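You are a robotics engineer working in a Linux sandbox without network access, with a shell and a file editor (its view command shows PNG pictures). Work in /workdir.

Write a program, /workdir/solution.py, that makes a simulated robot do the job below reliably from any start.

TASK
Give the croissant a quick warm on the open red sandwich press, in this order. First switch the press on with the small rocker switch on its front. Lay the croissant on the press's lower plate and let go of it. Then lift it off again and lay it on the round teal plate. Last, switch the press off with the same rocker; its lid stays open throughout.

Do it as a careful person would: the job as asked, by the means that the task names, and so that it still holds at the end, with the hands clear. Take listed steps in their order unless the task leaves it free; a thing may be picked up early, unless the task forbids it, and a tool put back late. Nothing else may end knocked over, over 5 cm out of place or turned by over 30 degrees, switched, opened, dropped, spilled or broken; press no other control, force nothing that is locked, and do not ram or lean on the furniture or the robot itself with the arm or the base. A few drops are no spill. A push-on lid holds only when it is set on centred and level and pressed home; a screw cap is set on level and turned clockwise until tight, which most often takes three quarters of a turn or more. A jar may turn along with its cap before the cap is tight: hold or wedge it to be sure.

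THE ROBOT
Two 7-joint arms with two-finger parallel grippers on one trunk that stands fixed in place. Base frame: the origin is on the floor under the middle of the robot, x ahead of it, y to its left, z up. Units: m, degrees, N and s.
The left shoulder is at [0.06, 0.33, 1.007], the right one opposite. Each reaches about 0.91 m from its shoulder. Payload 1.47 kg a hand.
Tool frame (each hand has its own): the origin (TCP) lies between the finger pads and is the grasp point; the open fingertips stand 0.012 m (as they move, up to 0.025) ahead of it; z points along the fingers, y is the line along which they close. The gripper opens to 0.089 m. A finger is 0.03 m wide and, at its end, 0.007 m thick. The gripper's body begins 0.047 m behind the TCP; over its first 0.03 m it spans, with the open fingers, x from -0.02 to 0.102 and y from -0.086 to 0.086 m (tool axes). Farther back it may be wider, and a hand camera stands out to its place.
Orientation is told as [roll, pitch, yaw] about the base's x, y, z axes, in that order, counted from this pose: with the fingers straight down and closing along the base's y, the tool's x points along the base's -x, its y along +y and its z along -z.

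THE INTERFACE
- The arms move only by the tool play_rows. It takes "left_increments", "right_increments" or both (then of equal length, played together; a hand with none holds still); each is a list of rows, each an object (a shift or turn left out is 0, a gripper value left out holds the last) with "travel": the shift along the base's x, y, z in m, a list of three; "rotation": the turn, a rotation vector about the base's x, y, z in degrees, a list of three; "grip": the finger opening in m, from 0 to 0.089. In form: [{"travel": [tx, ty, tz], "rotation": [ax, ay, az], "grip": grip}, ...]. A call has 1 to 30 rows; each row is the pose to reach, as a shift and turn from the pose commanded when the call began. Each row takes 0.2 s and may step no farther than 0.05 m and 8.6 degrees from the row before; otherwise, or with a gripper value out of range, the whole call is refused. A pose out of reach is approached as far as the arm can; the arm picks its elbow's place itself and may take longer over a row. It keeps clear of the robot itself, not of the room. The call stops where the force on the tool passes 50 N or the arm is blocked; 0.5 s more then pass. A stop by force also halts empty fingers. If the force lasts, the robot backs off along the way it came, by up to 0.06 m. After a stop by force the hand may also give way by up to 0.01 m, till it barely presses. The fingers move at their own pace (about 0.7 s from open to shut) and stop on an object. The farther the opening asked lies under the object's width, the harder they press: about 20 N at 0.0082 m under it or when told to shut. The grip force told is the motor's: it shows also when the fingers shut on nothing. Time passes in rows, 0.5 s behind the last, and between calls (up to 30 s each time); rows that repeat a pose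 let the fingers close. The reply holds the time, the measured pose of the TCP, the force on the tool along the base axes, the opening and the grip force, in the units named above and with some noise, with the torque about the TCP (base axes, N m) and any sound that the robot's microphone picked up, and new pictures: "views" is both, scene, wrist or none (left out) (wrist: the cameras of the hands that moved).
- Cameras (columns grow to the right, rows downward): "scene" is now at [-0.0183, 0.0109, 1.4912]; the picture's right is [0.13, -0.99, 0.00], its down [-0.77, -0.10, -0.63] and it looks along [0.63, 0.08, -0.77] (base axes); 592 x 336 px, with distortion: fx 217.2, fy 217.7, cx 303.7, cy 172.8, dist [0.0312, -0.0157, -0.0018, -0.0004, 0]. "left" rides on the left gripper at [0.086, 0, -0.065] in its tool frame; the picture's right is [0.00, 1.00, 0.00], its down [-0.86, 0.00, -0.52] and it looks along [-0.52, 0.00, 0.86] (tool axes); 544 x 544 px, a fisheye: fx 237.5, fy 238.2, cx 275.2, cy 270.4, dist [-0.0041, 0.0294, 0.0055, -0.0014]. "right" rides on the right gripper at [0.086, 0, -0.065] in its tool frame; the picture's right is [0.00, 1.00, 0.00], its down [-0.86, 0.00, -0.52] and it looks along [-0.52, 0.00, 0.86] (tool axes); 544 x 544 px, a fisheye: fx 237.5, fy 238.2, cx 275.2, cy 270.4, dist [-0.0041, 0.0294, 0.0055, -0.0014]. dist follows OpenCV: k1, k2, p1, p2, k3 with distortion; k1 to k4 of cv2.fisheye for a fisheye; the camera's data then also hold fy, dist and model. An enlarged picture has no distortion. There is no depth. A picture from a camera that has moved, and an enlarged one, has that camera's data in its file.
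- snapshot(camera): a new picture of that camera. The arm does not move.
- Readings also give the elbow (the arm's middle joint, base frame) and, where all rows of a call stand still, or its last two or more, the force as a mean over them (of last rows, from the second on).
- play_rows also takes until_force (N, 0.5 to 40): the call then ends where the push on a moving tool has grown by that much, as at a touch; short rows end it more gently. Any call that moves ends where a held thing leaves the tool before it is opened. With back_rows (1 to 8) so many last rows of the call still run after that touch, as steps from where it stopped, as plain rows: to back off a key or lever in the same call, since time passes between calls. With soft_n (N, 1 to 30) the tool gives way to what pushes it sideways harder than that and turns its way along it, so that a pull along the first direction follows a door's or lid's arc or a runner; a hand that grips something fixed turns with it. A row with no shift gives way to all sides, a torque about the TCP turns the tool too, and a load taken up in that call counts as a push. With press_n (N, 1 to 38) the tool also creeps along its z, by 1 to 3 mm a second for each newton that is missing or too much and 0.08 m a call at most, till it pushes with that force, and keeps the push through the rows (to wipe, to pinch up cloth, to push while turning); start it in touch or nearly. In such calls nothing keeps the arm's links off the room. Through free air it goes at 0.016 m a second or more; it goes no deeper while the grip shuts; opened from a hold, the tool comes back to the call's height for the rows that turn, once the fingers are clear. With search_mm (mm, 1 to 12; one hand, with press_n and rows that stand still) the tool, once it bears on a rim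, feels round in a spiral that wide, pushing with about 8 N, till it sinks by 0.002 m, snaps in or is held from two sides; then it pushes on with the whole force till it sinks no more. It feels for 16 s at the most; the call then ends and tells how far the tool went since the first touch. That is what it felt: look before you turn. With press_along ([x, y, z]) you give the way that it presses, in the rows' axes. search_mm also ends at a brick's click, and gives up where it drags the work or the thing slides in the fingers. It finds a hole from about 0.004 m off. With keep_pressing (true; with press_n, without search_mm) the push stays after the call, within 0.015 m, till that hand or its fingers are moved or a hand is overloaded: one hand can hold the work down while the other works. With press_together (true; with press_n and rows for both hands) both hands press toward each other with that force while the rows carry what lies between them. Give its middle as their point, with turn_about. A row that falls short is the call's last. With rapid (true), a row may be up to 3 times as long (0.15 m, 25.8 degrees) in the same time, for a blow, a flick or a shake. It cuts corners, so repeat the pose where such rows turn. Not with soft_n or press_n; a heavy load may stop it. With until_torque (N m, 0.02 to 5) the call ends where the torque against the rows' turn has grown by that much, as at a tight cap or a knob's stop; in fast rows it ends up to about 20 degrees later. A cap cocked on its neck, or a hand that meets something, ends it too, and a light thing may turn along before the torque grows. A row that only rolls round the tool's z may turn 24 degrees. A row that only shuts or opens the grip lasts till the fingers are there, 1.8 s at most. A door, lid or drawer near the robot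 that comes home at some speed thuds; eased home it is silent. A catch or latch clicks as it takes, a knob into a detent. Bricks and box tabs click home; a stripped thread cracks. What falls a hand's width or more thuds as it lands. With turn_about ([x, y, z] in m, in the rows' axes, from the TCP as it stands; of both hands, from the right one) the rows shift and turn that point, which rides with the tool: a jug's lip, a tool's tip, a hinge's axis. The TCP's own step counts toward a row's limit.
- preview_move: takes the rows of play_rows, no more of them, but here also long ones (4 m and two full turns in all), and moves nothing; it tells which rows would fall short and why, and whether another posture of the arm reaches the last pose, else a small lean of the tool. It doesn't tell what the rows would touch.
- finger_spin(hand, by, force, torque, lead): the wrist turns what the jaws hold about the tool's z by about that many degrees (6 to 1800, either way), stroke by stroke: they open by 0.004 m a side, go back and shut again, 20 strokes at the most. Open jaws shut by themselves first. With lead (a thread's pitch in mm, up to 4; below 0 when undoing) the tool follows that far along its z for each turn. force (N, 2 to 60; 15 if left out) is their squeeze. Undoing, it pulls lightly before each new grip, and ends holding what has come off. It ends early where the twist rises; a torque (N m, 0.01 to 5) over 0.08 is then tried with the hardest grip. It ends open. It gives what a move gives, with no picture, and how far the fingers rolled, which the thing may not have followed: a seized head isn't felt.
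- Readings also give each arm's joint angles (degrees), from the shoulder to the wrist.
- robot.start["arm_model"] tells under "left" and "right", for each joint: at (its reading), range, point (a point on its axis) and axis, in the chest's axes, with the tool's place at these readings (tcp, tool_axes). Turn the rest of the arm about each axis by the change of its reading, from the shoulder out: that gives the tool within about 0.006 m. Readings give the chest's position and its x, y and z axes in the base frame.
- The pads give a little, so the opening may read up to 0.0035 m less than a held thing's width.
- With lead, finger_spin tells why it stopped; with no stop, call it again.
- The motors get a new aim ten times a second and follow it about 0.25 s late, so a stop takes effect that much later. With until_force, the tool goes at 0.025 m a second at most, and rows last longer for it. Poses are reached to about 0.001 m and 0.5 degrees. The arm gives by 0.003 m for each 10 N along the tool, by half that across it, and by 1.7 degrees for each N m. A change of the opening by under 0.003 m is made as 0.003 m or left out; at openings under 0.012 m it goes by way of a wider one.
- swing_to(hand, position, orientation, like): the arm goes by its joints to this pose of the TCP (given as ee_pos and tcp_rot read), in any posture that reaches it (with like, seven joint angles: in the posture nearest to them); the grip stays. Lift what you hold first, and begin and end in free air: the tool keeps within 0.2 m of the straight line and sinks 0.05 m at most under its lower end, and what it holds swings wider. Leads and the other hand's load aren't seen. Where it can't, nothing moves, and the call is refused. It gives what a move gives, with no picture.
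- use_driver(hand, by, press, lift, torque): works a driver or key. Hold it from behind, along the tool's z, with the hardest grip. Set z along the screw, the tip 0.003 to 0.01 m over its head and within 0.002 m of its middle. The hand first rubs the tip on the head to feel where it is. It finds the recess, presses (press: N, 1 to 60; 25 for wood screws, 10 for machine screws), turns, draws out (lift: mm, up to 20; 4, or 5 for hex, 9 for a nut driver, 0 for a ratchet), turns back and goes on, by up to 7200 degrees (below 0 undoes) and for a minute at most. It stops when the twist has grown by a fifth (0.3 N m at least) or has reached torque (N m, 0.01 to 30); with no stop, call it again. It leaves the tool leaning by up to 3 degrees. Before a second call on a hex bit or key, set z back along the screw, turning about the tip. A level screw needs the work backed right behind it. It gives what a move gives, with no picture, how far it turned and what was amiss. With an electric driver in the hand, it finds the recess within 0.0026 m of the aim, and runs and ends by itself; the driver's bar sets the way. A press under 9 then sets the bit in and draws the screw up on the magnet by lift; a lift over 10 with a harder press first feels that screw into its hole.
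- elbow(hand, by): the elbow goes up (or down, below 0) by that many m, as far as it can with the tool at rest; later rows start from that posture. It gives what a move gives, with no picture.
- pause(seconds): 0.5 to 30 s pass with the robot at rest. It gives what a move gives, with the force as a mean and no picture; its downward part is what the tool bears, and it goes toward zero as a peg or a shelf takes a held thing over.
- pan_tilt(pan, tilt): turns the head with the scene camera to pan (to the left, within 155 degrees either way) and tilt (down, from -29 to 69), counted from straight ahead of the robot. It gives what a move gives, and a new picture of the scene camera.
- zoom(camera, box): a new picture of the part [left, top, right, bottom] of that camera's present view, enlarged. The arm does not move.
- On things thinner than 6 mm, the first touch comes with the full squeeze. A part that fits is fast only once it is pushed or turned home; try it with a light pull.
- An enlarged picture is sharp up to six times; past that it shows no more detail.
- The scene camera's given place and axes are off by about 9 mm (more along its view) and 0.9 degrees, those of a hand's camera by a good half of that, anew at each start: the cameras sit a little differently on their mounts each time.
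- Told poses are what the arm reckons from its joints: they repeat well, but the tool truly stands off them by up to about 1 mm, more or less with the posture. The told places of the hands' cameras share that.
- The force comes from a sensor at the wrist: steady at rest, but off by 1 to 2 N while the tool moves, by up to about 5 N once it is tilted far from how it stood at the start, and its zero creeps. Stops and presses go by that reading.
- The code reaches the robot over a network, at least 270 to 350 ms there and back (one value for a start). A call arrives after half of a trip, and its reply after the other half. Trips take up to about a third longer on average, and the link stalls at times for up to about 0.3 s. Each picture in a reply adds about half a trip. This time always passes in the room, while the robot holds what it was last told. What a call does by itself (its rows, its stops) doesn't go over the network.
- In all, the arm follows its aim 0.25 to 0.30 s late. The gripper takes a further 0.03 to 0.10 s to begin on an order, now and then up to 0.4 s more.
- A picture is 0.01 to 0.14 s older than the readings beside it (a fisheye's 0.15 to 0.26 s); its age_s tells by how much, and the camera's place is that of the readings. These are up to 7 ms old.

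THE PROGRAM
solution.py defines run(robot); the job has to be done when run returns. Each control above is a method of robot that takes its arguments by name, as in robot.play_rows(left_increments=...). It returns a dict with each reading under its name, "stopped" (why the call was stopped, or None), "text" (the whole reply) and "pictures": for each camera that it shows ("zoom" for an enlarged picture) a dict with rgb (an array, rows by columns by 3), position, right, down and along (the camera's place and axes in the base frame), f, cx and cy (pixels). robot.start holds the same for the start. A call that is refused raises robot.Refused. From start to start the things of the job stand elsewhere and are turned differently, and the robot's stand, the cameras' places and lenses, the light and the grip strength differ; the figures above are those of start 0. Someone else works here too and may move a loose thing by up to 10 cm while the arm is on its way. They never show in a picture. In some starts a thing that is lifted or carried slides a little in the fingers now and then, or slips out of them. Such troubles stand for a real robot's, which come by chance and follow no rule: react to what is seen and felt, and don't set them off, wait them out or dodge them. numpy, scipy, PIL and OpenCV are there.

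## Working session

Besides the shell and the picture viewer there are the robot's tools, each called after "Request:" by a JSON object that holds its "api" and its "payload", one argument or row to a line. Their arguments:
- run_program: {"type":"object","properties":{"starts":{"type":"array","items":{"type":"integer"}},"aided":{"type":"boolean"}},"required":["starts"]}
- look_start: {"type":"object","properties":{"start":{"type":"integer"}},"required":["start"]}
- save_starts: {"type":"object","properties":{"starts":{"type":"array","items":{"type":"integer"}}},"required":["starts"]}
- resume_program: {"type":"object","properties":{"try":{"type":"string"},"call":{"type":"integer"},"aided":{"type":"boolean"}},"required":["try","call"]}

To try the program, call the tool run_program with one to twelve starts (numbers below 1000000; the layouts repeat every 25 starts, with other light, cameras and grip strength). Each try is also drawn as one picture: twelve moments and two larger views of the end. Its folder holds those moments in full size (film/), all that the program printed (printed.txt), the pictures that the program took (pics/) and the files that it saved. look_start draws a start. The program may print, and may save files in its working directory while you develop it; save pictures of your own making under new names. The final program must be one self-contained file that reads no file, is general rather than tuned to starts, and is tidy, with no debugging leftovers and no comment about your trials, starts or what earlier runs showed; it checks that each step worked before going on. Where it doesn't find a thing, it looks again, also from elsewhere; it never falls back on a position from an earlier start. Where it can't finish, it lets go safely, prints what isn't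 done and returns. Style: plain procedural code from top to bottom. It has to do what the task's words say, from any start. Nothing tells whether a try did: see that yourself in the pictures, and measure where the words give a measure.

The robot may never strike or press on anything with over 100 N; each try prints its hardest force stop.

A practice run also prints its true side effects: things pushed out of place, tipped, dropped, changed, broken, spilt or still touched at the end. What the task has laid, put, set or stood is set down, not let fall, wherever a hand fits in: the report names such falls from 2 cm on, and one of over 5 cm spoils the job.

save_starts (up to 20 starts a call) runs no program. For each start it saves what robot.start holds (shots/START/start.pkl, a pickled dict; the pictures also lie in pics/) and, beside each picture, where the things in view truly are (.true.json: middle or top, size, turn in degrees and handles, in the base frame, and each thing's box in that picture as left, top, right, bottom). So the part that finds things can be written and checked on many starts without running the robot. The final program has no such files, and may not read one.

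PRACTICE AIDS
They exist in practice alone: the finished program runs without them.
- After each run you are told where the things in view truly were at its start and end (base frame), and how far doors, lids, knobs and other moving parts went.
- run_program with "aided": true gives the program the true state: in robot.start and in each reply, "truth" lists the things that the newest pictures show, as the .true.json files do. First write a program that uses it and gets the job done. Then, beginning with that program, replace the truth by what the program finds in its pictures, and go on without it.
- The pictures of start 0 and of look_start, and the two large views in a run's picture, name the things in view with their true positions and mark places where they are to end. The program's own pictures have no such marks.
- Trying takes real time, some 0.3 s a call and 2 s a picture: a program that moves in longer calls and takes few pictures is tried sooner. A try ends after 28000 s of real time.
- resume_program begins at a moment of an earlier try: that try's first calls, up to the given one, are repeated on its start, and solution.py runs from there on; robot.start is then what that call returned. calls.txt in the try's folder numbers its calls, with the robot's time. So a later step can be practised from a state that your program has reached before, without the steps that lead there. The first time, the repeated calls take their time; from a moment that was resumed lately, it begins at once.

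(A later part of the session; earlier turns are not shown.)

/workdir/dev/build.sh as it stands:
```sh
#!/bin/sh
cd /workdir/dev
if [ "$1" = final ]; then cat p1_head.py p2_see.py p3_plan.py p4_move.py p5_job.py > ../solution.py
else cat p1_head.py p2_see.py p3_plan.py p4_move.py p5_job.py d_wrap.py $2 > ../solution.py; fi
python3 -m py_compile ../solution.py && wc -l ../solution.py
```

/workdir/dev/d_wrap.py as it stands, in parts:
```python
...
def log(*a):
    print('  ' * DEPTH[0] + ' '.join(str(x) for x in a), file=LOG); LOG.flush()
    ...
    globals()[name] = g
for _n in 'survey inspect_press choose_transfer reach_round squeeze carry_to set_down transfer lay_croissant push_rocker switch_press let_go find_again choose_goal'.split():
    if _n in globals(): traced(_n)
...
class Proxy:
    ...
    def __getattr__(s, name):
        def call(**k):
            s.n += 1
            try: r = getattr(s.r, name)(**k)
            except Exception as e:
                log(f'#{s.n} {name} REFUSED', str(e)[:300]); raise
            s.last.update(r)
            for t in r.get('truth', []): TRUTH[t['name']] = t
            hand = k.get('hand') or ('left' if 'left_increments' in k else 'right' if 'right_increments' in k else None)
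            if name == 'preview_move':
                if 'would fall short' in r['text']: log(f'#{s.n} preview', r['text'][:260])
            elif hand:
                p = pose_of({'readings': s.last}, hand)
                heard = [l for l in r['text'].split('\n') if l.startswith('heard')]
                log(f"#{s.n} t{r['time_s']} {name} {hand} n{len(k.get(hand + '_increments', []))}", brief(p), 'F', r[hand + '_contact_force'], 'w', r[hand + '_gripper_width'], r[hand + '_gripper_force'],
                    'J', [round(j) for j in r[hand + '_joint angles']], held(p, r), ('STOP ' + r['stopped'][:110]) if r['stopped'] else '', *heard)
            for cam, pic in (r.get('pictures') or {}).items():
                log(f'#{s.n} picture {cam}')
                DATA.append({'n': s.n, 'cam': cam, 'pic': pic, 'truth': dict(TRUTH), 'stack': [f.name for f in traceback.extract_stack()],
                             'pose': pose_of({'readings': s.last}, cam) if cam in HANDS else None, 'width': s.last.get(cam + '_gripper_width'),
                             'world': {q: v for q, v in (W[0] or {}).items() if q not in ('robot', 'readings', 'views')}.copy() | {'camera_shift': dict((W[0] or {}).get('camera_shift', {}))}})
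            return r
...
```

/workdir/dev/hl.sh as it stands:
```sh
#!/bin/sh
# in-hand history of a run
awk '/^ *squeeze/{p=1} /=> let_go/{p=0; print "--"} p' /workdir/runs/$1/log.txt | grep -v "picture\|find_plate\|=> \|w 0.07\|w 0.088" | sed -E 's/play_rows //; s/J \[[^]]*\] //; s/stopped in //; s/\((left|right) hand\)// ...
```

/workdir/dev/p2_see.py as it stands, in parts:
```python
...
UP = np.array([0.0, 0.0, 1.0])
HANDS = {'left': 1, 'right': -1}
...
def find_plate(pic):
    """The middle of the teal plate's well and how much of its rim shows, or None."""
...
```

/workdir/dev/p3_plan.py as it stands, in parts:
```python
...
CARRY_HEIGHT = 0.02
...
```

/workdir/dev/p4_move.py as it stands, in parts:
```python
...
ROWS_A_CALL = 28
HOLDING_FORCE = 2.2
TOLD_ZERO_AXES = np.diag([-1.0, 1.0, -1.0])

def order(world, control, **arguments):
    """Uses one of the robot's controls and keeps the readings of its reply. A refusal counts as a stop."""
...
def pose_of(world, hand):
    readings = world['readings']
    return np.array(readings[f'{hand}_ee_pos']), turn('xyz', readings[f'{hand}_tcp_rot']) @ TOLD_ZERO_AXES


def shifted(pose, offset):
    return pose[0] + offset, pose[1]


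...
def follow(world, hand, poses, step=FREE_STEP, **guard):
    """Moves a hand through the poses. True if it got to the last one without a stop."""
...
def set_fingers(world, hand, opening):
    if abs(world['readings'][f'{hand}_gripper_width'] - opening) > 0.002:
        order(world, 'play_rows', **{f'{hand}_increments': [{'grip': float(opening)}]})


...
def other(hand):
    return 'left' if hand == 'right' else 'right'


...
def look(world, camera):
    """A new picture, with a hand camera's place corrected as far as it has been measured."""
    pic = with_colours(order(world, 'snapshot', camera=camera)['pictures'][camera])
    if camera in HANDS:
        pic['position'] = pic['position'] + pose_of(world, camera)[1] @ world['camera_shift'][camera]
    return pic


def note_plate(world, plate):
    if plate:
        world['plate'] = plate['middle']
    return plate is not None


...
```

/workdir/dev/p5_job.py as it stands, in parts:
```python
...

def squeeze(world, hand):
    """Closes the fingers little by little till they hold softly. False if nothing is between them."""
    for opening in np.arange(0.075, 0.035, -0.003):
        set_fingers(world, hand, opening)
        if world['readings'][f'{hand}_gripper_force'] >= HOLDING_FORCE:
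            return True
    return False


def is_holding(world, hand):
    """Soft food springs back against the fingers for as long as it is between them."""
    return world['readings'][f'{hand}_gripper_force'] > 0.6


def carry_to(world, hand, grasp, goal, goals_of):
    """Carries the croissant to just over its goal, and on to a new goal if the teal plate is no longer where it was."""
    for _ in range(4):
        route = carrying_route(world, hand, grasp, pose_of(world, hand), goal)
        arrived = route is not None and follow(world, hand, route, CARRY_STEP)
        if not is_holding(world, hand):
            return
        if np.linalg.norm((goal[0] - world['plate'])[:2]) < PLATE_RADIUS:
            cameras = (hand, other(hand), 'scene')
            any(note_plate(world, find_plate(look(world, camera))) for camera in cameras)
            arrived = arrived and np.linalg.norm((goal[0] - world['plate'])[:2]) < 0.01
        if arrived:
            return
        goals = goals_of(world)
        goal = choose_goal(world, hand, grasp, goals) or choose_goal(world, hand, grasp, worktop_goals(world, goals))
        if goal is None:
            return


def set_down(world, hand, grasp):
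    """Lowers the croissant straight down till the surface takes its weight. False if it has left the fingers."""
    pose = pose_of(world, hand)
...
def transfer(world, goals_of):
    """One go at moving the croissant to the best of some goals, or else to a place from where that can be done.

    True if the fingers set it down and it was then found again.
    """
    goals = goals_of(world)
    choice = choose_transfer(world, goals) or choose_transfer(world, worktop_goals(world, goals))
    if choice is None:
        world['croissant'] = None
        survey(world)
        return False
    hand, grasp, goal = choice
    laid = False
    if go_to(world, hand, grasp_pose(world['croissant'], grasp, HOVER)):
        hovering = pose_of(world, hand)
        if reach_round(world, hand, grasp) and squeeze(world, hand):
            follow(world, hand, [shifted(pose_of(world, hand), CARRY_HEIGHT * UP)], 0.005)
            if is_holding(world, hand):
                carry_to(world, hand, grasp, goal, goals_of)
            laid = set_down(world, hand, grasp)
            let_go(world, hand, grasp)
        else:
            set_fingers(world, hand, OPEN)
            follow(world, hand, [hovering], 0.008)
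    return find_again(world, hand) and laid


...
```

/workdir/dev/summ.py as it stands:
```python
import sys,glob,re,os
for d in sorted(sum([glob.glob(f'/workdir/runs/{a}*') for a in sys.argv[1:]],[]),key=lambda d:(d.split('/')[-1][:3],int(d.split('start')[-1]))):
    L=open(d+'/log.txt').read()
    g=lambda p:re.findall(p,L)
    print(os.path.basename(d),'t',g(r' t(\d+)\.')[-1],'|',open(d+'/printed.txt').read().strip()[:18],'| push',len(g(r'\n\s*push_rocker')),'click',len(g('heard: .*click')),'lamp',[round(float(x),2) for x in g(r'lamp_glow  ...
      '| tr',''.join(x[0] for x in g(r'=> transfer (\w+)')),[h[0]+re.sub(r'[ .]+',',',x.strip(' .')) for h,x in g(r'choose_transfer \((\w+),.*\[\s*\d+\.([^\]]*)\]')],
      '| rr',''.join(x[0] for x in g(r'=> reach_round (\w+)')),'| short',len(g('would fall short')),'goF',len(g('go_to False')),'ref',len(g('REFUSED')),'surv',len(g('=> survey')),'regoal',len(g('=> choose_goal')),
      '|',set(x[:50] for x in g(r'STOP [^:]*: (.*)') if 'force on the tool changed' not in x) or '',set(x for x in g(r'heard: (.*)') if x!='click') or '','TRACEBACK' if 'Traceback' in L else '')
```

```bash
cd /workdir/dev && for d in 009_start0 010_start1 010_start5 010_start13 013_start47 013_start72; do echo == $d; ./hl.sh $d | grep " n1 " | sed -E 's/<[^>]*>//' ; grep -m1 " w 0.000\| w 0.0 " /workdir/runs/$d/log.txt | sed -E 's/.* w /shut /' | cut -c1-30; done 2>/dev/null | cut -c1-120
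```

```text
== 009_start0
#57 t99.6 left n1  F [0.2, 0.2, -0.2] w 0.0687 0.1 
#58 t101.2 left n1  F [0.1, 0.3, 0.0] w 0.0659 0.2 
#59 t102.5 left n1  F [-0.1, 0.2, 0.6] w 0.0629 0.2 
#60 t103.7 left n1  F [-0.2, 0.4, 0.7] w 0.0608 1.7 
#61 t104.8 left n1  F [-0.2, 0.5, 2.3] w 0.0584 2.9 
#129 t210.1 left n1  F [0.1, 0.0, 0.0] w 0.0687 0.0 
#130 t211.2 left n1  F [-0.3, 0.0, -0.2] w 0.0659 0.6 
#131 t212.4 left n1  F [-0.2, 0.2, 0.2] w 0.0636 0.5 
#132 t213.4 left n1  F [-0.3, 0.2, 0.5] w 0.0603 1.9 
#133 t214.9 left n1  F [-0.3, 0.4, 0.6] w 0.058 2.8 
#146 t245.5 right n1  F [0.1, 1.2, -0.3] w 0.0 16.2 
#151 t259.0 right n1  F [0.3, 0.6, -0.3] w 0.0 16.5 
shut 0.0 16.6 J [-18, -5, 45, 
== 010_start1
#59 t112.2 right n1  F [-0.5, 0.3, -1.2] w 0.0688 0.0 
#60 t113.8 right n1  F [-0.4, 0.3, -1.2] w 0.0655 0.0 
#61 t115.4 right n1  F [-0.4, 0.2, -1.0] w 0.0633 0.3 
#62 t116.7 right n1  F [-0.5, 0.3, -0.4] w 0.0596 0.9 
#63 t118.0 right n1  F [-0.3, 0.4, 0.6] w 0.0573 2.2 
#83 t158.8 right n1  F [-0.3, 0.5, 0.7] w 0.0688 0.1 
#84 t159.9 right n1  F [-0.5, 0.6, 0.8] w 0.0659 0.0 
#85 t161.3 right n1  F [-0.6, 0.3, 1.1] w 0.0625 0.9 
#86 t162.7 right n1  F [-0.8, 0.3, 1.2] w 0.0603 1.6 
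#87 t164.0 right n1  F [-0.5, 0.0, 1.4] w 0.0577 3.1 
#92 t173.8 right n1  F [-0.6, 0.9, -0.8] w 0.0577 3.2 
shut 0.0 22.7 J [-28, -13, 49,
== 010_start5
#48 t96.7 left n1  F [0.0, 0.0, 0.3] w 0.0688 0.1 
#49 t98.4 left n1  F [0.3, -0.2, 0.2] w 0.066 0.0 
#50 t99.4 left n1  F [0.1, -0.1, 0.9] w 0.0636 0.9 
#51 t100.8 left n1  F [-0.2, 0.0, 1.1] w 0.0604 1.8 
#52 t102.1 left n1  F [0.0, 0.0, 2.4] w 0.0584 2.4 
#72 t143.7 left n1  F [0.2, 0.3, 0.3] w 0.0688 0.1 
#73 t145.3 left n1  F [0.2, 0.1, 0.4] w 0.066 0.0 
#74 t146.6 left n1  F [-0.2, 0.4, 0.9] w 0.0636 1.1 
#75 t148.0 left n1  F [-0.1, 0.4, 1.3] w 0.0604 2.3 
shut 0.0 16.5 J [-55, -35, 64,
== 010_start13
#59 t105.0 right n1  F [-0.1, -0.4, 0.6] w 0.0691 1.4 
#60 t106.2 right n1  F [-0.5, -0.2, 1.0] w 0.066 2.5 
#77 t130.9 right n1  F [-0.4, -0.4, 0.4] w 0.0689 0.3 
#78 t132.5 right n1  F [-0.5, -0.1, 0.4] w 0.0665 0.6 
#79 t133.7 right n1  F [-1.0, -0.1, 0.9] w 0.0629 1.5 
#80 t135.5 right n1  F [-0.4, -0.3, 0.4] w 0.0629 8.5 STOP row 1 : LEFT
#103 t186.2 left n1  F [0.8, 0.1, -0.2] w 0.0689 0.1 
#104 t187.2 left n1  F [0.8, 0.3, -0.2] w 0.066 0.2 
#105 t188.5 left n1  F [0.7, 0.1, 0.3] w 0.0624 1.2 
#106 t189.7 left n1  F [0.6, 0.5, 1.7] w 0.0605 1.7 
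#107 t190.9 left n1  F [0.4, 0.7, 0.7] w 0.0576 2.7 
shut 0.0 22.9 J [-19, -6, 47, 
== 013_start47
#46 t85.3 left n1  F [0.5, 0.0, 0.0] w 0.0688 0.2 C[3, -1, -8] y109 t0 foot0.9 
#47 t87.0 left n1  F [0.2, -0.3, 0.1] w 0.0661 0.5 C[2, 0, -8] y110 t0 foot0.9 
#48 t88.2 left n1  F [0.3, 0.0, 0.2] w 0.0625 0.6 C[3, 0, -8] y110 t0 foot0.9 
#49 t89.9 left n1  F [0.0, 0.1, 0.5] w 0.0605 1.5 C[3, 0, -8] y110 t0 foot0.9 
#50 t91.2 left n1  F [0.1, 0.2, 0.9] w 0.058 3.8 C[4, 0, -9] y110 t0 foot0.9 
#70 t127.9 left n1  F [0.2, 0.2, 0.0] w 0.0684 0.1 C[2, 0, -9] y150 t0 foot0.958 
#71 t129.5 left n1  F [0.1, 0.2, 0.1] w 0.0661 0.2 C[2, 0, -9] y150 t0 foot0.958 
#72 t131.0 left n1  F [-0.1, 0.4, 0.4] w 0.0632 0.9 C[2, 0, -9] y150 t0 foot0.958 
#73 t132.3 left n1  F [-0.1, 0.4, 0.7] w 0.0605 1.4 C[4, 1, -10] y150 t0 foot0.958 
#74 t133.6 left n1  F [0.2, -0.2, 2.3] w 0.0576 3.7 C[4, 1, -10] y150 t0 foot0.958 
shut 0.0 18.2 J [-39, -10, 65,
== 013_start72
#46 t86.6 left n1  F [0.1, 0.4, 0.0] w 0.0689 0.2 C[3, 0, -8] y109 t0 foot0.9 
#47 t88.2 left n1  F [0.1, 0.3, -0.1] w 0.0659 0.1 C[3, 0, -8] y109 t0 foot0.9 
#48 t89.4 left n1  F [0.2, 0.2, 1.6] w 0.0624 1.0 C[3, 0, -8] y109 t0 foot0.9 
#49 t91.0 left n1  F [0.2, 0.2, -0.1] w 0.0629 1.3 C[4, -1, -8] y109 t0 foot0.9 STOP row 1 : LEFT
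#50 t92.1 left n1  F [-0.5, 0.5, 1.7] w 0.0572 3.5 C[4, 0, -8] y109 t0 foot0.9 
#70 t128.2 left n1  F [0.0, 0.3, 0.2] w 0.0689 0.0 C[3, 0, -10] y150 t0 foot0.958 
#71 t129.2 left n1  F [0.0, 0.3, 0.3] w 0.0659 0.6 C[3, 0, -10] y150 t0 foot0.958 
#72 t130.9 left n1  F [0.4, 0.1, -0.3] w 0.0637 0.7 C[3, 0, -9] y150 t0 foot0.958 STOP row 1 : LEFT
#73 t132.6 left n1  F [0.3, 0.3, 0.2] w 0.0605 5.2 C[4, 0, -8] y149 t0 foot0.958 STOP row 1 : LEFT
shut 0.0 19.4 J [-19, -5, 46, 
```

```bash
cd /workdir/dev && python3 - <<'E'
import re
p=open('p5_job.py').read()
old=p[p.index('def squeeze'):p.index('def carry_to')]
new='''def is_holding(world, hand):
    """Soft food springs back against the fingers for as long as it is between them."""
    return world['readings'][f'{hand}_gripper_force'] > 0.9


def squeeze(world, hand):
    """Closes the fingers to a soft hold, till they have come to rest. False if nothing is between them."""
    set_fingers(world, hand, SOFT_HOLD)
    for _ in range(5):
        width = world['readings'][f'{hand}_gripper_width']
        stopped = order(world, 'pause', seconds=0.5)['stopped']
        if not stopped and abs(world['readings'][f'{hand}_gripper_width'] - width) < 0.001:
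            break
    return is_holding(world, hand)


def lift(world, hand):
    """Raises the croissant off what it lies on. True if it is still in the fingers."""
    raised = shifted(pose_of(world, hand), CARRY_HEIGHT * UP)
    for _ in range(3):
        if follow(world, hand, [raised], 0.005) or not is_holding(world, hand):
            break
    return is_holding(world, hand)


'''
p=p.replace(old,new)
p=p.replace('''            follow(world, hand, [shifted(pose_of(world, hand), CARRY_HEIGHT * UP)], 0.005)
            if is_holding(world, hand):
                carry_to''','''            if lift(world, hand):
                carry_to''')
p=p.replace('''            cameras = (hand, other(hand), 'scene')
            any(note_plate(world, find_plate(look(world, camera))) for camera in cameras)
''','''            for camera in (hand, other(hand), 'scene'):
                if note_plate(world, find_plate(look(world, camera))):
                    break
''')
open('p5_job.py','w').write(p)
p=open('p4_move.py').read()
p=p.replace('HOLDING_FORCE = 2.2\n','SOFT_HOLD = 0.056\n')
open('p4_move.py','w').write(p)
p=open('d_wrap.py').read()
p=p.replace("squeeze carry_to","squeeze lift carry_to")
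p=p.replace("""            if name == 'preview_move':""","""            if name == 'pause': log(f"#{s.n} t{r['time_s']} pause", *[f"{h} {r[h + '_gripper_width']} {r[h + '_gripper_force']} {r.get(h + '_mean force')}" for h in HANDS if r[h + '_gripper_width'] < 0.08], r['stopped'] or '')
            elif name == 'preview_move':""")
open('d_wrap.py','w').write(p)
E
./build.sh dev
python3 - <<'E'
import glob,json
s=set()
for f in glob.glob('/workdir/shots/*/pics/*true.json')+glob.glob('/workdir/shots/*/*true.json'):
    d=json.load(open(f))
    d=d if isinstance(d,list) else d.get('things',d)
    for t in d:
        if t['name']=='croissant': s.add(str(t.get('size')))
print(s)
E
```

```text
1102 ../solution.py
{'[0.14, 0.066, 0.054]'}
```

Request:
{"api": "run_program", "payload": {
  "starts": [2,3,4,6,7,8,9,10,11,12,14,16],
  "aided": true
}}

```text
start 2: the program ran to its end; ended at 201 s after 95 calls; force stops 0; side effects: none; picture: runs/018_start2/film.png
truly, at the start (base frame, m): sandwich press switch middle [0.699, -0.16, 0.928], turned to -7.0 degrees (shut -7.0, open 7.0); croissant middle [0.595, -0.414, 0.927], turned 10.0 degrees; second sandwich press plate top [0.819, -0.05, 0.958], turned -90.0 degrees; teal plate middle [0.796, 0.243, 0.908], turned -99.0 degrees
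truly, at the end (base frame, m): sandwich press switch middle [0.699, -0.16, 0.928], turned to -7.0 degrees (shut -7.0, open 7.0); croissant middle [0.8, 0.24, 0.933], turned 9.0 degrees; second sandwich press plate top [0.819, -0.05, 0.958], turned -90.0 degrees; teal plate middle [0.796, 0.243, 0.908], turned -99.0 degrees; toaster browning dial middle [0.671, 0.42, 0.938], turned to 100.0 degrees (shut 0.0, open 250.0); toaster cancel button middle [0.675, 0.48, 0.938], slid to -0.0 (shut 0.0, open 0.002); mini oven door middle [0.697, -0.661, 1.043], turned to -0.0 degrees (shut 0.0, open 88.0); toaster lever middle [0.781, 0.45, 1.026], slid to -0.0 (shut 0.0, open 0.076)
truly, parts that move: sandwich press switch turns from -7 (shut) to 7 (open) degrees: -7 at the start, -7 to 7 on the way, -7 at the end; toaster browning dial turns from 0 (shut) to 250 (open) degrees: 100 at the start, 100 to 100 on the way, 100 at the end; toaster cancel button slides from 0 (shut) to 2 (open) mm: -0 at the start, -0 to -0 on the way, -0 at the end; toaster lever slides from 0 (shut) to 76 (open) mm: -0 at the start, -0 to -0 on the way, -0 at the end; mini oven door turns from 0 (shut) to 88 (open) degrees: -0 at the start, -0 to -0 on the way, -0 at the end; sandwich press plate turns from 0 (shut) to 100 (open) degrees: 100 at the start, 100 to 100 on the way, 100 at the end; utensil drawer slides from 0 (shut) to 420 (open) mm: 0 at the start, 0 to 0 on the way, 0 at the end; napkin drawer slides from 0 (shut) to 420 (open) mm: -0 at the start, -0 to -0 on the way, -0 at the end
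The croissant was warmed and lies on the teal plate; the press is off.

start 3: the program ran to its end; ended at 170 s after 87 calls; force stops 0; side effects: none; picture: runs/018_start3/film.png
truly, at the start (base frame, m): sandwich press switch middle [0.699, -0.16, 0.928], turned to -7.0 degrees (shut -7.0, open 7.0); croissant middle [0.606, -0.274, 0.927], turned 58.0 degrees; second sandwich press plate top [0.819, -0.05, 0.958], turned -90.0 degrees; teal plate middle [0.676, 0.249, 0.908], turned 94.0 degrees
truly, at the end (base frame, m): sandwich press switch middle [0.699, -0.16, 0.928], turned to -7.0 degrees (shut -7.0, open 7.0); croissant middle [0.68, 0.243, 0.933], turned 39.0 degrees; second sandwich press plate top [0.819, -0.05, 0.958], turned -90.0 degrees; teal plate middle [0.676, 0.249, 0.908], turned 94.0 degrees; toaster browning dial middle [0.671, 0.42, 0.938], turned to 100.0 degrees (shut 0.0, open 250.0); toaster cancel button middle [0.675, 0.48, 0.938], slid to -0.0 (shut 0.0, open 0.002); mini oven door middle [0.697, -0.661, 1.043], turned to -0.0 degrees (shut 0.0, open 88.0); toaster lever middle [0.781, 0.45, 1.026], slid to -0.0 (shut 0.0, open 0.076)
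truly, parts that move: sandwich press switch turns from -7 (shut) to 7 (open) degrees: -7 at the start, -7 to 7 on the way, -7 at the end; toaster browning dial turns from 0 (shut) to 250 (open) degrees: 100 at the start, 100 to 100 on the way, 100 at the end; toaster cancel button slides from 0 (shut) to 2 (open) mm: -0 at the start, -0 to -0 on the way, -0 at the end; toaster lever slides from 0 (shut) to 76 (open) mm: -0 at the start, -0 to -0 on the way, -0 at the end; mini oven door turns from 0 (shut) to 88 (open) degrees: -0 at the start, -0 to -0 on the way, -0 at the end; sandwich press plate turns from 0 (shut) to 100 (open) degrees: 100 at the start, 100 to 100 on the way, 100 at the end; napkin drawer slides from 0 (shut) to 420 (open) mm: -0 at the start, -0 to -0 on the way, -0 at the end
The croissant was warmed and lies on the teal plate; the press is off.

start 4: the program ran to its end; ended at 194 s after 94 calls; force stops 0; side effects: none; picture: runs/018_start4/film.png
truly, at the start (base frame, m): sandwich press switch middle [0.699, -0.16, 0.928], turned to -7.0 degrees (shut -7.0, open 7.0); croissant middle [0.845, -0.263, 0.927], turned 1.0 degrees; second sandwich press plate top [0.819, -0.05, 0.958], turned -90.0 degrees; teal plate middle [0.777, 0.244, 0.908], turned -173.0 degrees
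truly, at the end (base frame, m): sandwich press switch middle [0.699, -0.16, 0.928], turned to -7.0 degrees (shut -7.0, open 7.0); croissant middle [0.78, 0.241, 0.933], turned 9.0 degrees; second sandwich press plate top [0.819, -0.05, 0.958], turned -90.0 degrees; teal plate middle [0.777, 0.244, 0.908], turned -173.0 degrees; toaster browning dial middle [0.671, 0.42, 0.938], turned to 100.0 degrees (shut 0.0, open 250.0); toaster cancel button middle [0.675, 0.48, 0.938], slid to -0.0 (shut 0.0, open 0.002); mini oven door middle [0.697, -0.661, 1.043], turned to -0.0 degrees (shut 0.0, open 88.0); toaster lever middle [0.781, 0.45, 1.026], slid to -0.0 (shut 0.0, open 0.076)
truly, parts that move: sandwich press switch turns from -7 (shut) to 7 (open) degrees: -7 at the start, -7 to 7 on the way, -7 at the end; toaster browning dial turns from 0 (shut) to 250 (open) degrees: 100 at the start, 100 to 100 on the way, 100 at the end; toaster cancel button slides from 0 (shut) to 2 (open) mm: -0 at the start, -0 to -0 on the way, -0 at the end; toaster lever slides from 0 (shut) to 76 (open) mm: -0 at the start, -0 to -0 on the way, -0 at the end; mini oven door turns from 0 (shut) to 88 (open) degrees: -0 at the start, -0 to -0 on the way, -0 at the end; sandwich press plate turns from 0 (shut) to 100 (open) degrees: 100 at the start, 100 to 100 on the way, 100 at the end; napkin drawer slides from 0 (shut) to 420 (open) mm: -0 at the start, -0 to -0 on the way, -0 at the end
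The croissant was warmed and lies on the teal plate; the press is off.

start 6: the program ran to its end; ended at 194 s after 96 calls; force stops 0; side effects: none; picture: runs/018_start6/film.png
truly, at the start (base frame, m): sandwich press switch middle [0.699, -0.16, 0.928], turned to -7.0 degrees (shut -7.0, open 7.0); croissant middle [0.739, -0.414, 0.927], turned 15.0 degrees; second sandwich press plate top [0.819, -0.05, 0.958], turned -90.0 degrees; teal plate middle [0.784, 0.242, 0.908], turned 87.0 degrees
truly, at the end (base frame, m): sandwich press switch middle [0.699, -0.16, 0.928], turned to -7.0 degrees (shut -7.0, open 7.0); croissant middle [0.784, 0.24, 0.933], turned 9.0 degrees; second sandwich press plate top [0.819, -0.05, 0.958], turned -90.0 degrees; teal plate middle [0.784, 0.242, 0.908], turned 87.0 degrees; toaster browning dial middle [0.671, 0.42, 0.938], turned to 100.0 degrees (shut 0.0, open 250.0); toaster cancel button middle [0.675, 0.48, 0.938], slid to -0.0 (shut 0.0, open 0.002); mini oven door middle [0.697, -0.661, 1.043], turned to -0.0 degrees (shut 0.0, open 88.0); toaster lever middle [0.781, 0.45, 1.026], slid to -0.0 (shut 0.0, open 0.076)
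truly, parts that move: sandwich press switch turns from -7 (shut) to 7 (open) degrees: -7 at the start, -7 to 7 on the way, -7 at the end; toaster browning dial turns from 0 (shut) to 250 (open) degrees: 100 at the start, 100 to 100 on the way, 100 at the end; toaster lever slides from 0 (shut) to 76 (open) mm: -0 at the start, -0 to -0 on the way, -0 at the end; mini oven door turns from 0 (shut) to 88 (open) degrees: -0 at the start, -0 to -0 on the way, -0 at the end; toaster cancel button slides from 0 (shut) to 2 (open) mm: -0 at the start, -0 to -0 on the way, -0 at the end; sandwich press plate turns from 0 (shut) to 100 (open) degrees: 100 at the start, 100 to 100 on the way, 100 at the end; utensil drawer slides from 0 (shut) to 420 (open) mm: 0 at the start, 0 to 0 on the way, 0 at the end; napkin drawer slides from 0 (shut) to 420 (open) mm: -0 at the start, -0 to -0 on the way, -0 at the end
The croissant was warmed and lies on the teal plate; the press is off.

start 7: the program ran to its end; ended at 193 s after 99 calls; force stops 0; side effects: none; picture: runs/018_start7/film.png
truly, at the start (base frame, m): sandwich press switch middle [0.699, -0.16, 0.928], turned to -7.0 degrees (shut -7.0, open 7.0); croissant middle [0.644, -0.39, 0.927], turned 175.0 degrees; second sandwich press plate top [0.819, -0.05, 0.958], turned -90.0 degrees; teal plate middle [0.75, 0.23, 0.908], turned 90.0 degrees
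truly, at the end (base frame, m): sandwich press switch middle [0.699, -0.16, 0.928], turned to -7.0 degrees (shut -7.0, open 7.0); croissant middle [0.751, 0.228, 0.933], turned -169.0 degrees; second sandwich press plate top [0.819, -0.05, 0.958], turned -90.0 degrees; teal plate middle [0.75, 0.23, 0.908], turned 90.0 degrees; toaster browning dial middle [0.671, 0.42, 0.938], turned to 100.0 degrees (shut 0.0, open 250.0); toaster cancel button middle [0.675, 0.48, 0.938], slid to -0.0 (shut 0.0, open 0.002); mini oven door middle [0.697, -0.661, 1.043], turned to -0.0 degrees (shut 0.0, open 88.0); toaster lever middle [0.781, 0.45, 1.026], slid to -0.0 (shut 0.0, open 0.076)
truly, parts that move: sandwich press switch turns from -7 (shut) to 7 (open) degrees: -7 at the start, -7 to 7 on the way, -7 at the end; toaster browning dial turns from 0 (shut) to 250 (open) degrees: 100 at the start, 100 to 100 on the way, 100 at the end; toaster cancel button slides from 0 (shut) to 2 (open) mm: -0 at the start, -0 to -0 on the way, -0 at the end; toaster lever slides from 0 (shut) to 76 (open) mm: -0 at the start, -0 to -0 on the way, -0 at the end; mini oven door turns from 0 (shut) to 88 (open) degrees: -0 at the start, -0 to -0 on the way, -0 at the end; sandwich press plate turns from 0 (shut) to 100 (open) degrees: 100 at the start, 100 to 100 on the way, 100 at the end; utensil drawer slides from 0 (shut) to 420 (open) mm: 0 at the start, 0 to 0 on the way, 0 at the end; napkin drawer slides from 0 (shut) to 420 (open) mm: -0 at the start, -0 to -0 on the way, -0 at the end
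The croissant was warmed and lies on the teal plate; the press is off.

start 8: the program ran to its end; ended at 176 s after 88 calls; force stops 0; side effects: none; picture: runs/018_start8/film.png
truly, at the start (base frame, m): sandwich press switch middle [0.699, -0.16, 0.928], turned to -7.0 degrees (shut -7.0, open 7.0); croissant middle [0.641, -0.514, 0.927], turned -104.0 degrees; second sandwich press plate top [0.819, -0.05, 0.958], turned -90.0 degrees; teal plate middle [0.702, 0.239, 0.908], turned -176.0 degrees
truly, at the end (base frame, m): sandwich press switch middle [0.699, -0.16, 0.928], turned to -7.0 degrees (shut -7.0, open 7.0); croissant middle [0.701, 0.236, 0.933], turned -140.0 degrees; second sandwich press plate top [0.819, -0.05, 0.958], turned -90.0 degrees; teal plate middle [0.702, 0.239, 0.908], turned -176.0 degrees; toaster browning dial middle [0.671, 0.42, 0.938], turned to 100.0 degrees (shut 0.0, open 250.0); toaster cancel button middle [0.675, 0.48, 0.938], slid to -0.0 (shut 0.0, open 0.002); mini oven door middle [0.697, -0.661, 1.043], turned to -0.0 degrees (shut 0.0, open 88.0); toaster lever middle [0.781, 0.45, 1.026], slid to -0.0 (shut 0.0, open 0.076)
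truly, parts that move: sandwich press switch turns from -7 (shut) to 7 (open) degrees: -7 at the start, -7 to 7 on the way, -7 at the end; toaster browning dial turns from 0 (shut) to 250 (open) degrees: 100 at the start, 100 to 100 on the way, 100 at the end; toaster lever slides from 0 (shut) to 76 (open) mm: -0 at the start, -0 to -0 on the way, -0 at the end; mini oven door turns from 0 (shut) to 88 (open) degrees: -0 at the start, -0 to -0 on the way, -0 at the end; toaster cancel button slides from 0 (shut) to 2 (open) mm: -0 at the start, -0 to -0 on the way, -0 at the end; sandwich press plate turns from 0 (shut) to 100 (open) degrees: 100 at the start, 100 to 100 on the way, 100 at the end; utensil drawer slides from 0 (shut) to 420 (open) mm: 0 at the start, 0 to 0 on the way, 0 at the end; napkin drawer slides from 0 (shut) to 420 (open) mm: -0 at the start, -0 to -0 on the way, -0 at the end
The croissant was warmed and lies on the teal plate; the press is off.

start 9: the program ran to its end; ended at 179 s after 96 calls; force stops 0; side effects: none; picture: runs/018_start9/film.png
truly, at the start (base frame, m): sandwich press switch middle [0.699, -0.16, 0.928], turned to -7.0 degrees (shut -7.0, open 7.0); croissant middle [0.608, -0.339, 0.927], turned 143.0 degrees; second sandwich press plate top [0.819, -0.05, 0.958], turned -90.0 degrees; teal plate middle [0.664, 0.234, 0.908], turned 75.0 degrees
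truly, at the end (base frame, m): sandwich press switch middle [0.699, -0.16, 0.928], turned to -7.0 degrees (shut -7.0, open 7.0); croissant middle [0.66, 0.236, 0.933], turned -139.0 degrees; second sandwich press plate top [0.819, -0.05, 0.958], turned -90.0 degrees; teal plate middle [0.664, 0.234, 0.908], turned 75.0 degrees; toaster browning dial middle [0.671, 0.42, 0.938], turned to 100.0 degrees (shut 0.0, open 250.0); toaster cancel button middle [0.675, 0.48, 0.938], slid to -0.0 (shut 0.0, open 0.002); mini oven door middle [0.697, -0.661, 1.043], turned to -0.0 degrees (shut 0.0, open 88.0); toaster lever middle [0.781, 0.45, 1.026], slid to -0.0 (shut 0.0, open 0.076)
truly, parts that move: sandwich press switch turns from -7 (shut) to 7 (open) degrees: -7 at the start, -7 to 7 on the way, -7 at the end; toaster browning dial turns from 0 (shut) to 250 (open) degrees: 100 at the start, 100 to 100 on the way, 100 at the end; toaster lever slides from 0 (shut) to 76 (open) mm: -0 at the start, -0 to -0 on the way, -0 at the end; mini oven door turns from 0 (shut) to 88 (open) degrees: -0 at the start, -0 to -0 on the way, -0 at the end; toaster cancel button slides from 0 (shut) to 2 (open) mm: -0 at the start, -0 to -0 on the way, -0 at the end; sandwich press plate turns from 0 (shut) to 100 (open) degrees: 100 at the start, 100 to 100 on the way, 100 at the end; napkin drawer slides from 0 (shut) to 420 (open) mm: -0 at the start, -0 to -0 on the way, -0 at the end
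The croissant was warmed and lies on the teal plate; the press is off.

start 10: the program ran to its end; ended at 192 s after 95 calls; force stops 0; side effects: none; picture: runs/018_start10/film.png
truly, at the start (base frame, m): sandwich press switch middle [0.699, -0.21, 0.928], turned to -7.0 degrees (shut -7.0, open 7.0); croissant middle [0.601, -0.524, 0.927], turned 1.0 degrees; second sandwich press plate top [0.819, -0.1, 0.958], turned -90.0 degrees; teal plate middle [0.805, 0.192, 0.908], turned 176.0 degrees
truly, at the end (base frame, m): sandwich press switch middle [0.699, -0.21, 0.928], turned to -7.0 degrees (shut -7.0, open 7.0); croissant middle [0.806, 0.19, 0.933], turned 19.0 degrees; second sandwich press plate top [0.819, -0.1, 0.958], turned -90.0 degrees; teal plate middle [0.805, 0.192, 0.908], turned 176.0 degrees; toaster browning dial middle [0.671, 0.37, 0.938], turned to 100.0 degrees (shut 0.0, open 250.0); toaster lever middle [0.781, 0.4, 1.026], slid to -0.0 (shut 0.0, open 0.076)
truly, parts that move: sandwich press switch turns from -7 (shut) to 7 (open) degrees: -7 at the start, -7 to 7 on the way, -7 at the end; toaster browning dial turns from 0 (shut) to 250 (open) degrees: 100 at the start, 100 to 100 on the way, 100 at the end; toaster lever slides from 0 (shut) to 76 (open) mm: -0 at the start, -0 to -0 on the way, -0 at the end; sandwich press plate turns from 0 (shut) to 100 (open) degrees: 100 at the start, 100 to 100 on the way, 100 at the end; toaster cancel button slides from 0 (shut) to 2 (open) mm: -0 at the start, -0 to -0 on the way, -0 at the end; mini oven door turns from 0 (shut) to 88 (open) degrees: -0 at the start, -0 to -0 on the way, -0 at the end; utensil drawer slides from 0 (shut) to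 420 (open) mm: 0 at the start, 0 to 0 on the way, 0 at the end; napkin drawer slides from 0 (shut) to 420 (open) mm: -0 at the start, -0 to -0 on the way, -0 at the end
The croissant was warmed and lies on the teal plate; the press is off.

start 11: the program ran to its end; ended at 201 s after 93 calls; force stops 0; side effects: none; picture: runs/018_start11/film.png
truly, at the start (base frame, m): sandwich press switch middle [0.699, -0.16, 0.928], turned to -7.0 degrees (shut -7.0, open 7.0); croissant middle [0.527, -0.264, 0.927], turned 67.0 degrees; second sandwich press plate top [0.819, -0.05, 0.958], turned -90.0 degrees; teal plate middle [0.75, 0.23, 0.908], turned 90.0 degrees
truly, at the end (base frame, m): sandwich press switch middle [0.699, -0.16, 0.928], turned to -7.0 degrees (shut -7.0, open 7.0); croissant middle [0.753, 0.23, 0.933], turned 10.0 degrees; second sandwich press plate top [0.819, -0.05, 0.958], turned -90.0 degrees; teal plate middle [0.75, 0.23, 0.908], turned 90.0 degrees; toaster browning dial middle [0.671, 0.42, 0.938], turned to 100.0 degrees (shut 0.0, open 250.0); toaster cancel button middle [0.675, 0.48, 0.938], slid to -0.0 (shut 0.0, open 0.002); mini oven door middle [0.697, -0.661, 1.043], turned to -0.0 degrees (shut 0.0, open 88.0); toaster lever middle [0.781, 0.45, 1.026], slid to -0.0 (shut 0.0, open 0.076)
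truly, parts that move: sandwich press switch turns from -7 (shut) to 7 (open) degrees: -7 at the start, -7 to 7 on the way, -7 at the end; toaster browning dial turns from 0 (shut) to 250 (open) degrees: 100 at the start, 100 to 100 on the way, 100 at the end; toaster lever slides from 0 (shut) to 76 (open) mm: -0 at the start, -0 to -0 on the way, -0 at the end; mini oven door turns from 0 (shut) to 88 (open) degrees: -0 at the start, -0 to -0 on the way, -0 at the end; toaster cancel button slides from 0 (shut) to 2 (open) mm: -0 at the start, -0 to -0 on the way, -0 at the end; sandwich press plate turns from 0 (shut) to 100 (open) degrees: 100 at the start, 100 to 100 on the way, 100 at the end; napkin drawer slides from 0 (shut) to 420 (open) mm: -0 at the start, -0 to -0 on the way, -0 at the end
The croissant was warmed and lies on the teal plate; the press is off.

start 12: the program ran to its end; ended at 174 s after 89 calls; force stops 0; side effects: none; picture: runs/018_start12/film.png
truly, at the start (base frame, m): sandwich press switch middle [0.699, -0.16, 0.928], turned to -7.0 degrees (shut -7.0, open 7.0); croissant middle [0.55, -0.503, 0.927], turned -116.0 degrees; second sandwich press plate top [0.819, -0.05, 0.958], turned -90.0 degrees; teal plate middle [0.71, 0.23, 0.908], turned 97.0 degrees
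truly, at the end (base frame, m): sandwich press switch middle [0.699, -0.16, 0.928], turned to -7.0 degrees (shut -7.0, open 7.0); croissant middle [0.711, 0.235, 0.933], turned -141.0 degrees; second sandwich press plate top [0.819, -0.05, 0.958], turned -90.0 degrees; teal plate middle [0.71, 0.23, 0.908], turned 97.0 degrees; toaster browning dial middle [0.671, 0.42, 0.938], turned to 100.0 degrees (shut 0.0, open 250.0); toaster cancel button middle [0.675, 0.48, 0.938], slid to -0.0 (shut 0.0, open 0.002); mini oven door middle [0.697, -0.661, 1.043], turned to -0.0 degrees (shut 0.0, open 88.0); toaster lever middle [0.781, 0.45, 1.026], slid to -0.0 (shut 0.0, open 0.076)
truly, parts that move: sandwich press switch turns from -7 (shut) to 7 (open) degrees: -7 at the start, -7 to 7 on the way, -7 at the end; toaster browning dial turns from 0 (shut) to 250 (open) degrees: 100 at the start, 100 to 100 on the way, 100 at the end; toaster lever slides from 0 (shut) to 76 (open) mm: -0 at the start, -0 to -0 on the way, -0 at the end; mini oven door turns from 0 (shut) to 88 (open) degrees: -0 at the start, -0 to -0 on the way, -0 at the end; toaster cancel button slides from 0 (shut) to 2 (open) mm: -0 at the start, -0 to -0 on the way, -0 at the end; sandwich press plate turns from 0 (shut) to 100 (open) degrees: 100 at the start, 100 to 100 on the way, 100 at the end; utensil drawer slides from 0 (shut) to 420 (open) mm: 0 at the start, 0 to 0 on the way, 0 at the end; napkin drawer slides from 0 (shut) to 420 (open) mm: -0 at the start, -0 to -0 on the way, -0 at the end
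The croissant was warmed and lies on the teal plate; the press is off.

start 14: the program ran to its end; ended at 192 s after 94 calls; force stops 0; side effects: none; picture: runs/018_start14/film.png
truly, at the start (base frame, m): sandwich press switch middle [0.699, -0.16, 0.928], turned to -7.0 degrees (shut -7.0, open 7.0); croissant middle [0.633, -0.393, 0.927], turned 155.0 degrees; second sandwich press plate top [0.819, -0.05, 0.958], turned -90.0 degrees; teal plate middle [0.767, 0.244, 0.908], turned 93.0 degrees
truly, at the end (base frame, m): sandwich press switch middle [0.699, -0.16, 0.928], turned to -7.0 degrees (shut -7.0, open 7.0); croissant middle [0.767, 0.242, 0.933], turned -169.0 degrees; second sandwich press plate top [0.819, -0.05, 0.958], turned -90.0 degrees; teal plate middle [0.767, 0.244, 0.908], turned 93.0 degrees; toaster browning dial middle [0.671, 0.42, 0.938], turned to 100.0 degrees (shut 0.0, open 250.0); mini oven door middle [0.697, -0.661, 1.043], turned to -0.0 degrees (shut 0.0, open 88.0); toaster lever middle [0.781, 0.45, 1.026], slid to -0.0 (shut 0.0, open 0.076)
truly, parts that move: sandwich press switch turns from -7 (shut) to 7 (open) degrees: -7 at the start, -7 to 7 on the way, -7 at the end; toaster browning dial turns from 0 (shut) to 250 (open) degrees: 100 at the start, 100 to 100 on the way, 100 at the end; toaster lever slides from 0 (shut) to 76 (open) mm: -0 at the start, -0 to -0 on the way, -0 at the end; mini oven door turns from 0 (shut) to 88 (open) degrees: -0 at the start, -0 to -0 on the way, -0 at the end; toaster cancel button slides from 0 (shut) to 2 (open) mm: -0 at the start, -0 to -0 on the way, -0 at the end; sandwich press plate turns from 0 (shut) to 100 (open) degrees: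 100 at the start, 100 to 100 on the way, 100 at the end; utensil drawer slides from 0 (shut) to 420 (open) mm: 0 at the start, 0 to 0 on the way, 0 at the end; napkin drawer slides from 0 (shut) to 420 (open) mm: -0 at the start, -0 to -0 on the way, -0 at the end
The croissant was warmed and lies on the teal plate; the press is off.

start 16: the program ran to its end; ended at 179 s after 93 calls; force stops 0; side effects: none; picture: runs/018_start16/film.png
truly, at the start (base frame, m): sandwich press switch middle [0.699, -0.16, 0.928], turned to -7.0 degrees (shut -7.0, open 7.0); croissant middle [0.606, -0.265, 0.927], turned -68.0 degrees; second sandwich press plate top [0.819, -0.05, 0.958], turned -90.0 degrees; teal plate middle [0.677, 0.247, 0.908], turned -93.0 degrees; mini oven door middle [0.697, -0.661, 1.043], turned to -0.0 degrees (shut 0.0, open 88.0); mini oven temperature dial middle [0.683, -0.881, 1.092], turned to -0.0 degrees (shut 0.0, open 270.0)
truly, at the end (base frame, m): sandwich press switch middle [0.699, -0.16, 0.928], turned to -7.0 degrees (shut -7.0, open 7.0); croissant middle [0.674, 0.239, 0.933], turned 0.0 degrees; second sandwich press plate top [0.819, -0.05, 0.958], turned -90.0 degrees; teal plate middle [0.677, 0.247, 0.908], turned -93.0 degrees; toaster browning dial middle [0.672, 0.42, 0.938], turned to 100.0 degrees (shut 0.0, open 250.0); toaster cancel button middle [0.675, 0.48, 0.938], slid to -0.0 (shut 0.0, open 0.002); mini oven door middle [0.697, -0.661, 1.043], turned to -0.0 degrees (shut 0.0, open 88.0); toaster lever middle [0.781, 0.45, 1.026], slid to -0.0 (shut 0.0, open 0.076)
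truly, parts that move: sandwich press switch turns from -7 (shut) to 7 (open) degrees: -7 at the start, -7 to 7 on the way, -7 at the end; mini oven door turns from 0 (shut) to 88 (open) degrees: -0 at the start, -0 to -0 on the way, -0 at the end; mini oven temperature dial turns from 0 (shut) to 270 (open) degrees: -0 at the start, -0 to -0 on the way, -0 at the end; toaster browning dial turns from 0 (shut) to 250 (open) degrees: 100 at the start, 100 to 100 on the way, 100 at the end; toaster lever slides from 0 (shut) to 76 (open) mm: -0 at the start, -0 to -0 on the way, -0 at the end; toaster cancel button slides from 0 (shut) to 2 (open) mm: -0 at the start, -0 to -0 on the way, -0 at the end; sandwich press plate turns from 0 (shut) to 100 (open) degrees: 100 at the start, 100 to 100 on the way, 100 at the end; napkin drawer slides from 0 (shut) to 420 (open) mm: -0 at the start, -0 to -0 on the way, -0 at the end
The croissant was warmed and lies on the teal plate; the press is off.
```

```bash
cd /workdir/dev && python3 summ.py 018
```

```text
018_start2 t 200 | The croissant was  | push 2 click 2 lamp [0.32, 0.01] | tr TT ['r42,0,0', 'l49,0,0'] | rr TT | short 0 goF 0 ref 0 surv 1 regoal 0 |   
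018_start3 t 169 | The croissant was  | push 2 click 2 lamp [0.61, 0.02] | tr TT ['r42,0,0', 'r49,0,0'] | rr TT | short 0 goF 0 ref 0 surv 1 regoal 0 |   
018_start4 t 193 | The croissant was  | push 2 click 2 lamp [0.5, 0.0] | tr TT ['r49,10,10', 'l49,0,0'] | rr TT | short 0 goF 0 ref 0 surv 1 regoal 0 |   
018_start6 t 193 | The croissant was  | push 2 click 2 lamp [0.27, 0.02] | tr TT ['r55,-10,-20', 'l49,0,0'] | rr TT | short 0 goF 0 ref 0 surv 1 regoal 0 |   
018_start7 t 192 | The croissant was  | push 2 click 2 lamp [0.54, 0.01] | tr FTT ['r35,0,0', 'r42,-10,0', 'l49,0,0'] | rr FTT | short 0 goF 0 ref 0 surv 1 regoal 0 |   
018_start8 t 175 | The croissant was  | push 2 click 2 lamp [0.32, 0.01] | tr TT ['r49,-10,-10', 'r49,0,0'] | rr TT | short 0 goF 0 ref 0 surv 1 regoal 0 |   
018_start9 t 179 | The croissant was  | push 2 click 2 lamp [0.52, 0.01] | tr FTT ['r42,0,0', 'r42,0,0', 'r42,0,0'] | rr FTT | short 0 goF 0 ref 0 surv 1 regoal 1 |   
018_start10 t 191 | The croissant was  | push 2 click 2 lamp [0.39, 0.02] | tr TT ['r42,0,0', 'l49,0,0'] | rr TT | short 0 goF 0 ref 0 surv 1 regoal 0 | {'the held thing left the tool; the commanded pose i'}  
018_start11 t 200 | The croissant was  | push 2 click 2 lamp [0.37, 0.0] | tr TT ['r35,0,0', 'l49,0,0'] | rr TT | short 0 goF 0 ref 0 surv 1 regoal 0 |   
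018_start12 t 173 | The croissant was  | push 2 click 2 lamp [0.44, 0.01] | tr TT ['r42,0,0', 'r55,0,0'] | rr TT | short 0 goF 0 ref 1 surv 1 regoal 0 |   
018_start14 t 191 | The croissant was  | push 2 click 2 lamp [0.49, 0.01] | tr TT ['r35,0,0', 'l49,0,0'] | rr TT | short 0 goF 0 ref 0 surv 1 regoal 0 |   
018_start16 t 178 | The croissant was  | push 2 click 2 lamp [0.49, 0.0] | tr TT ['l42,0,0', 'l42,0,0'] | rr TT | short 0 goF 0 ref 0 surv 1 regoal 0 |   
```

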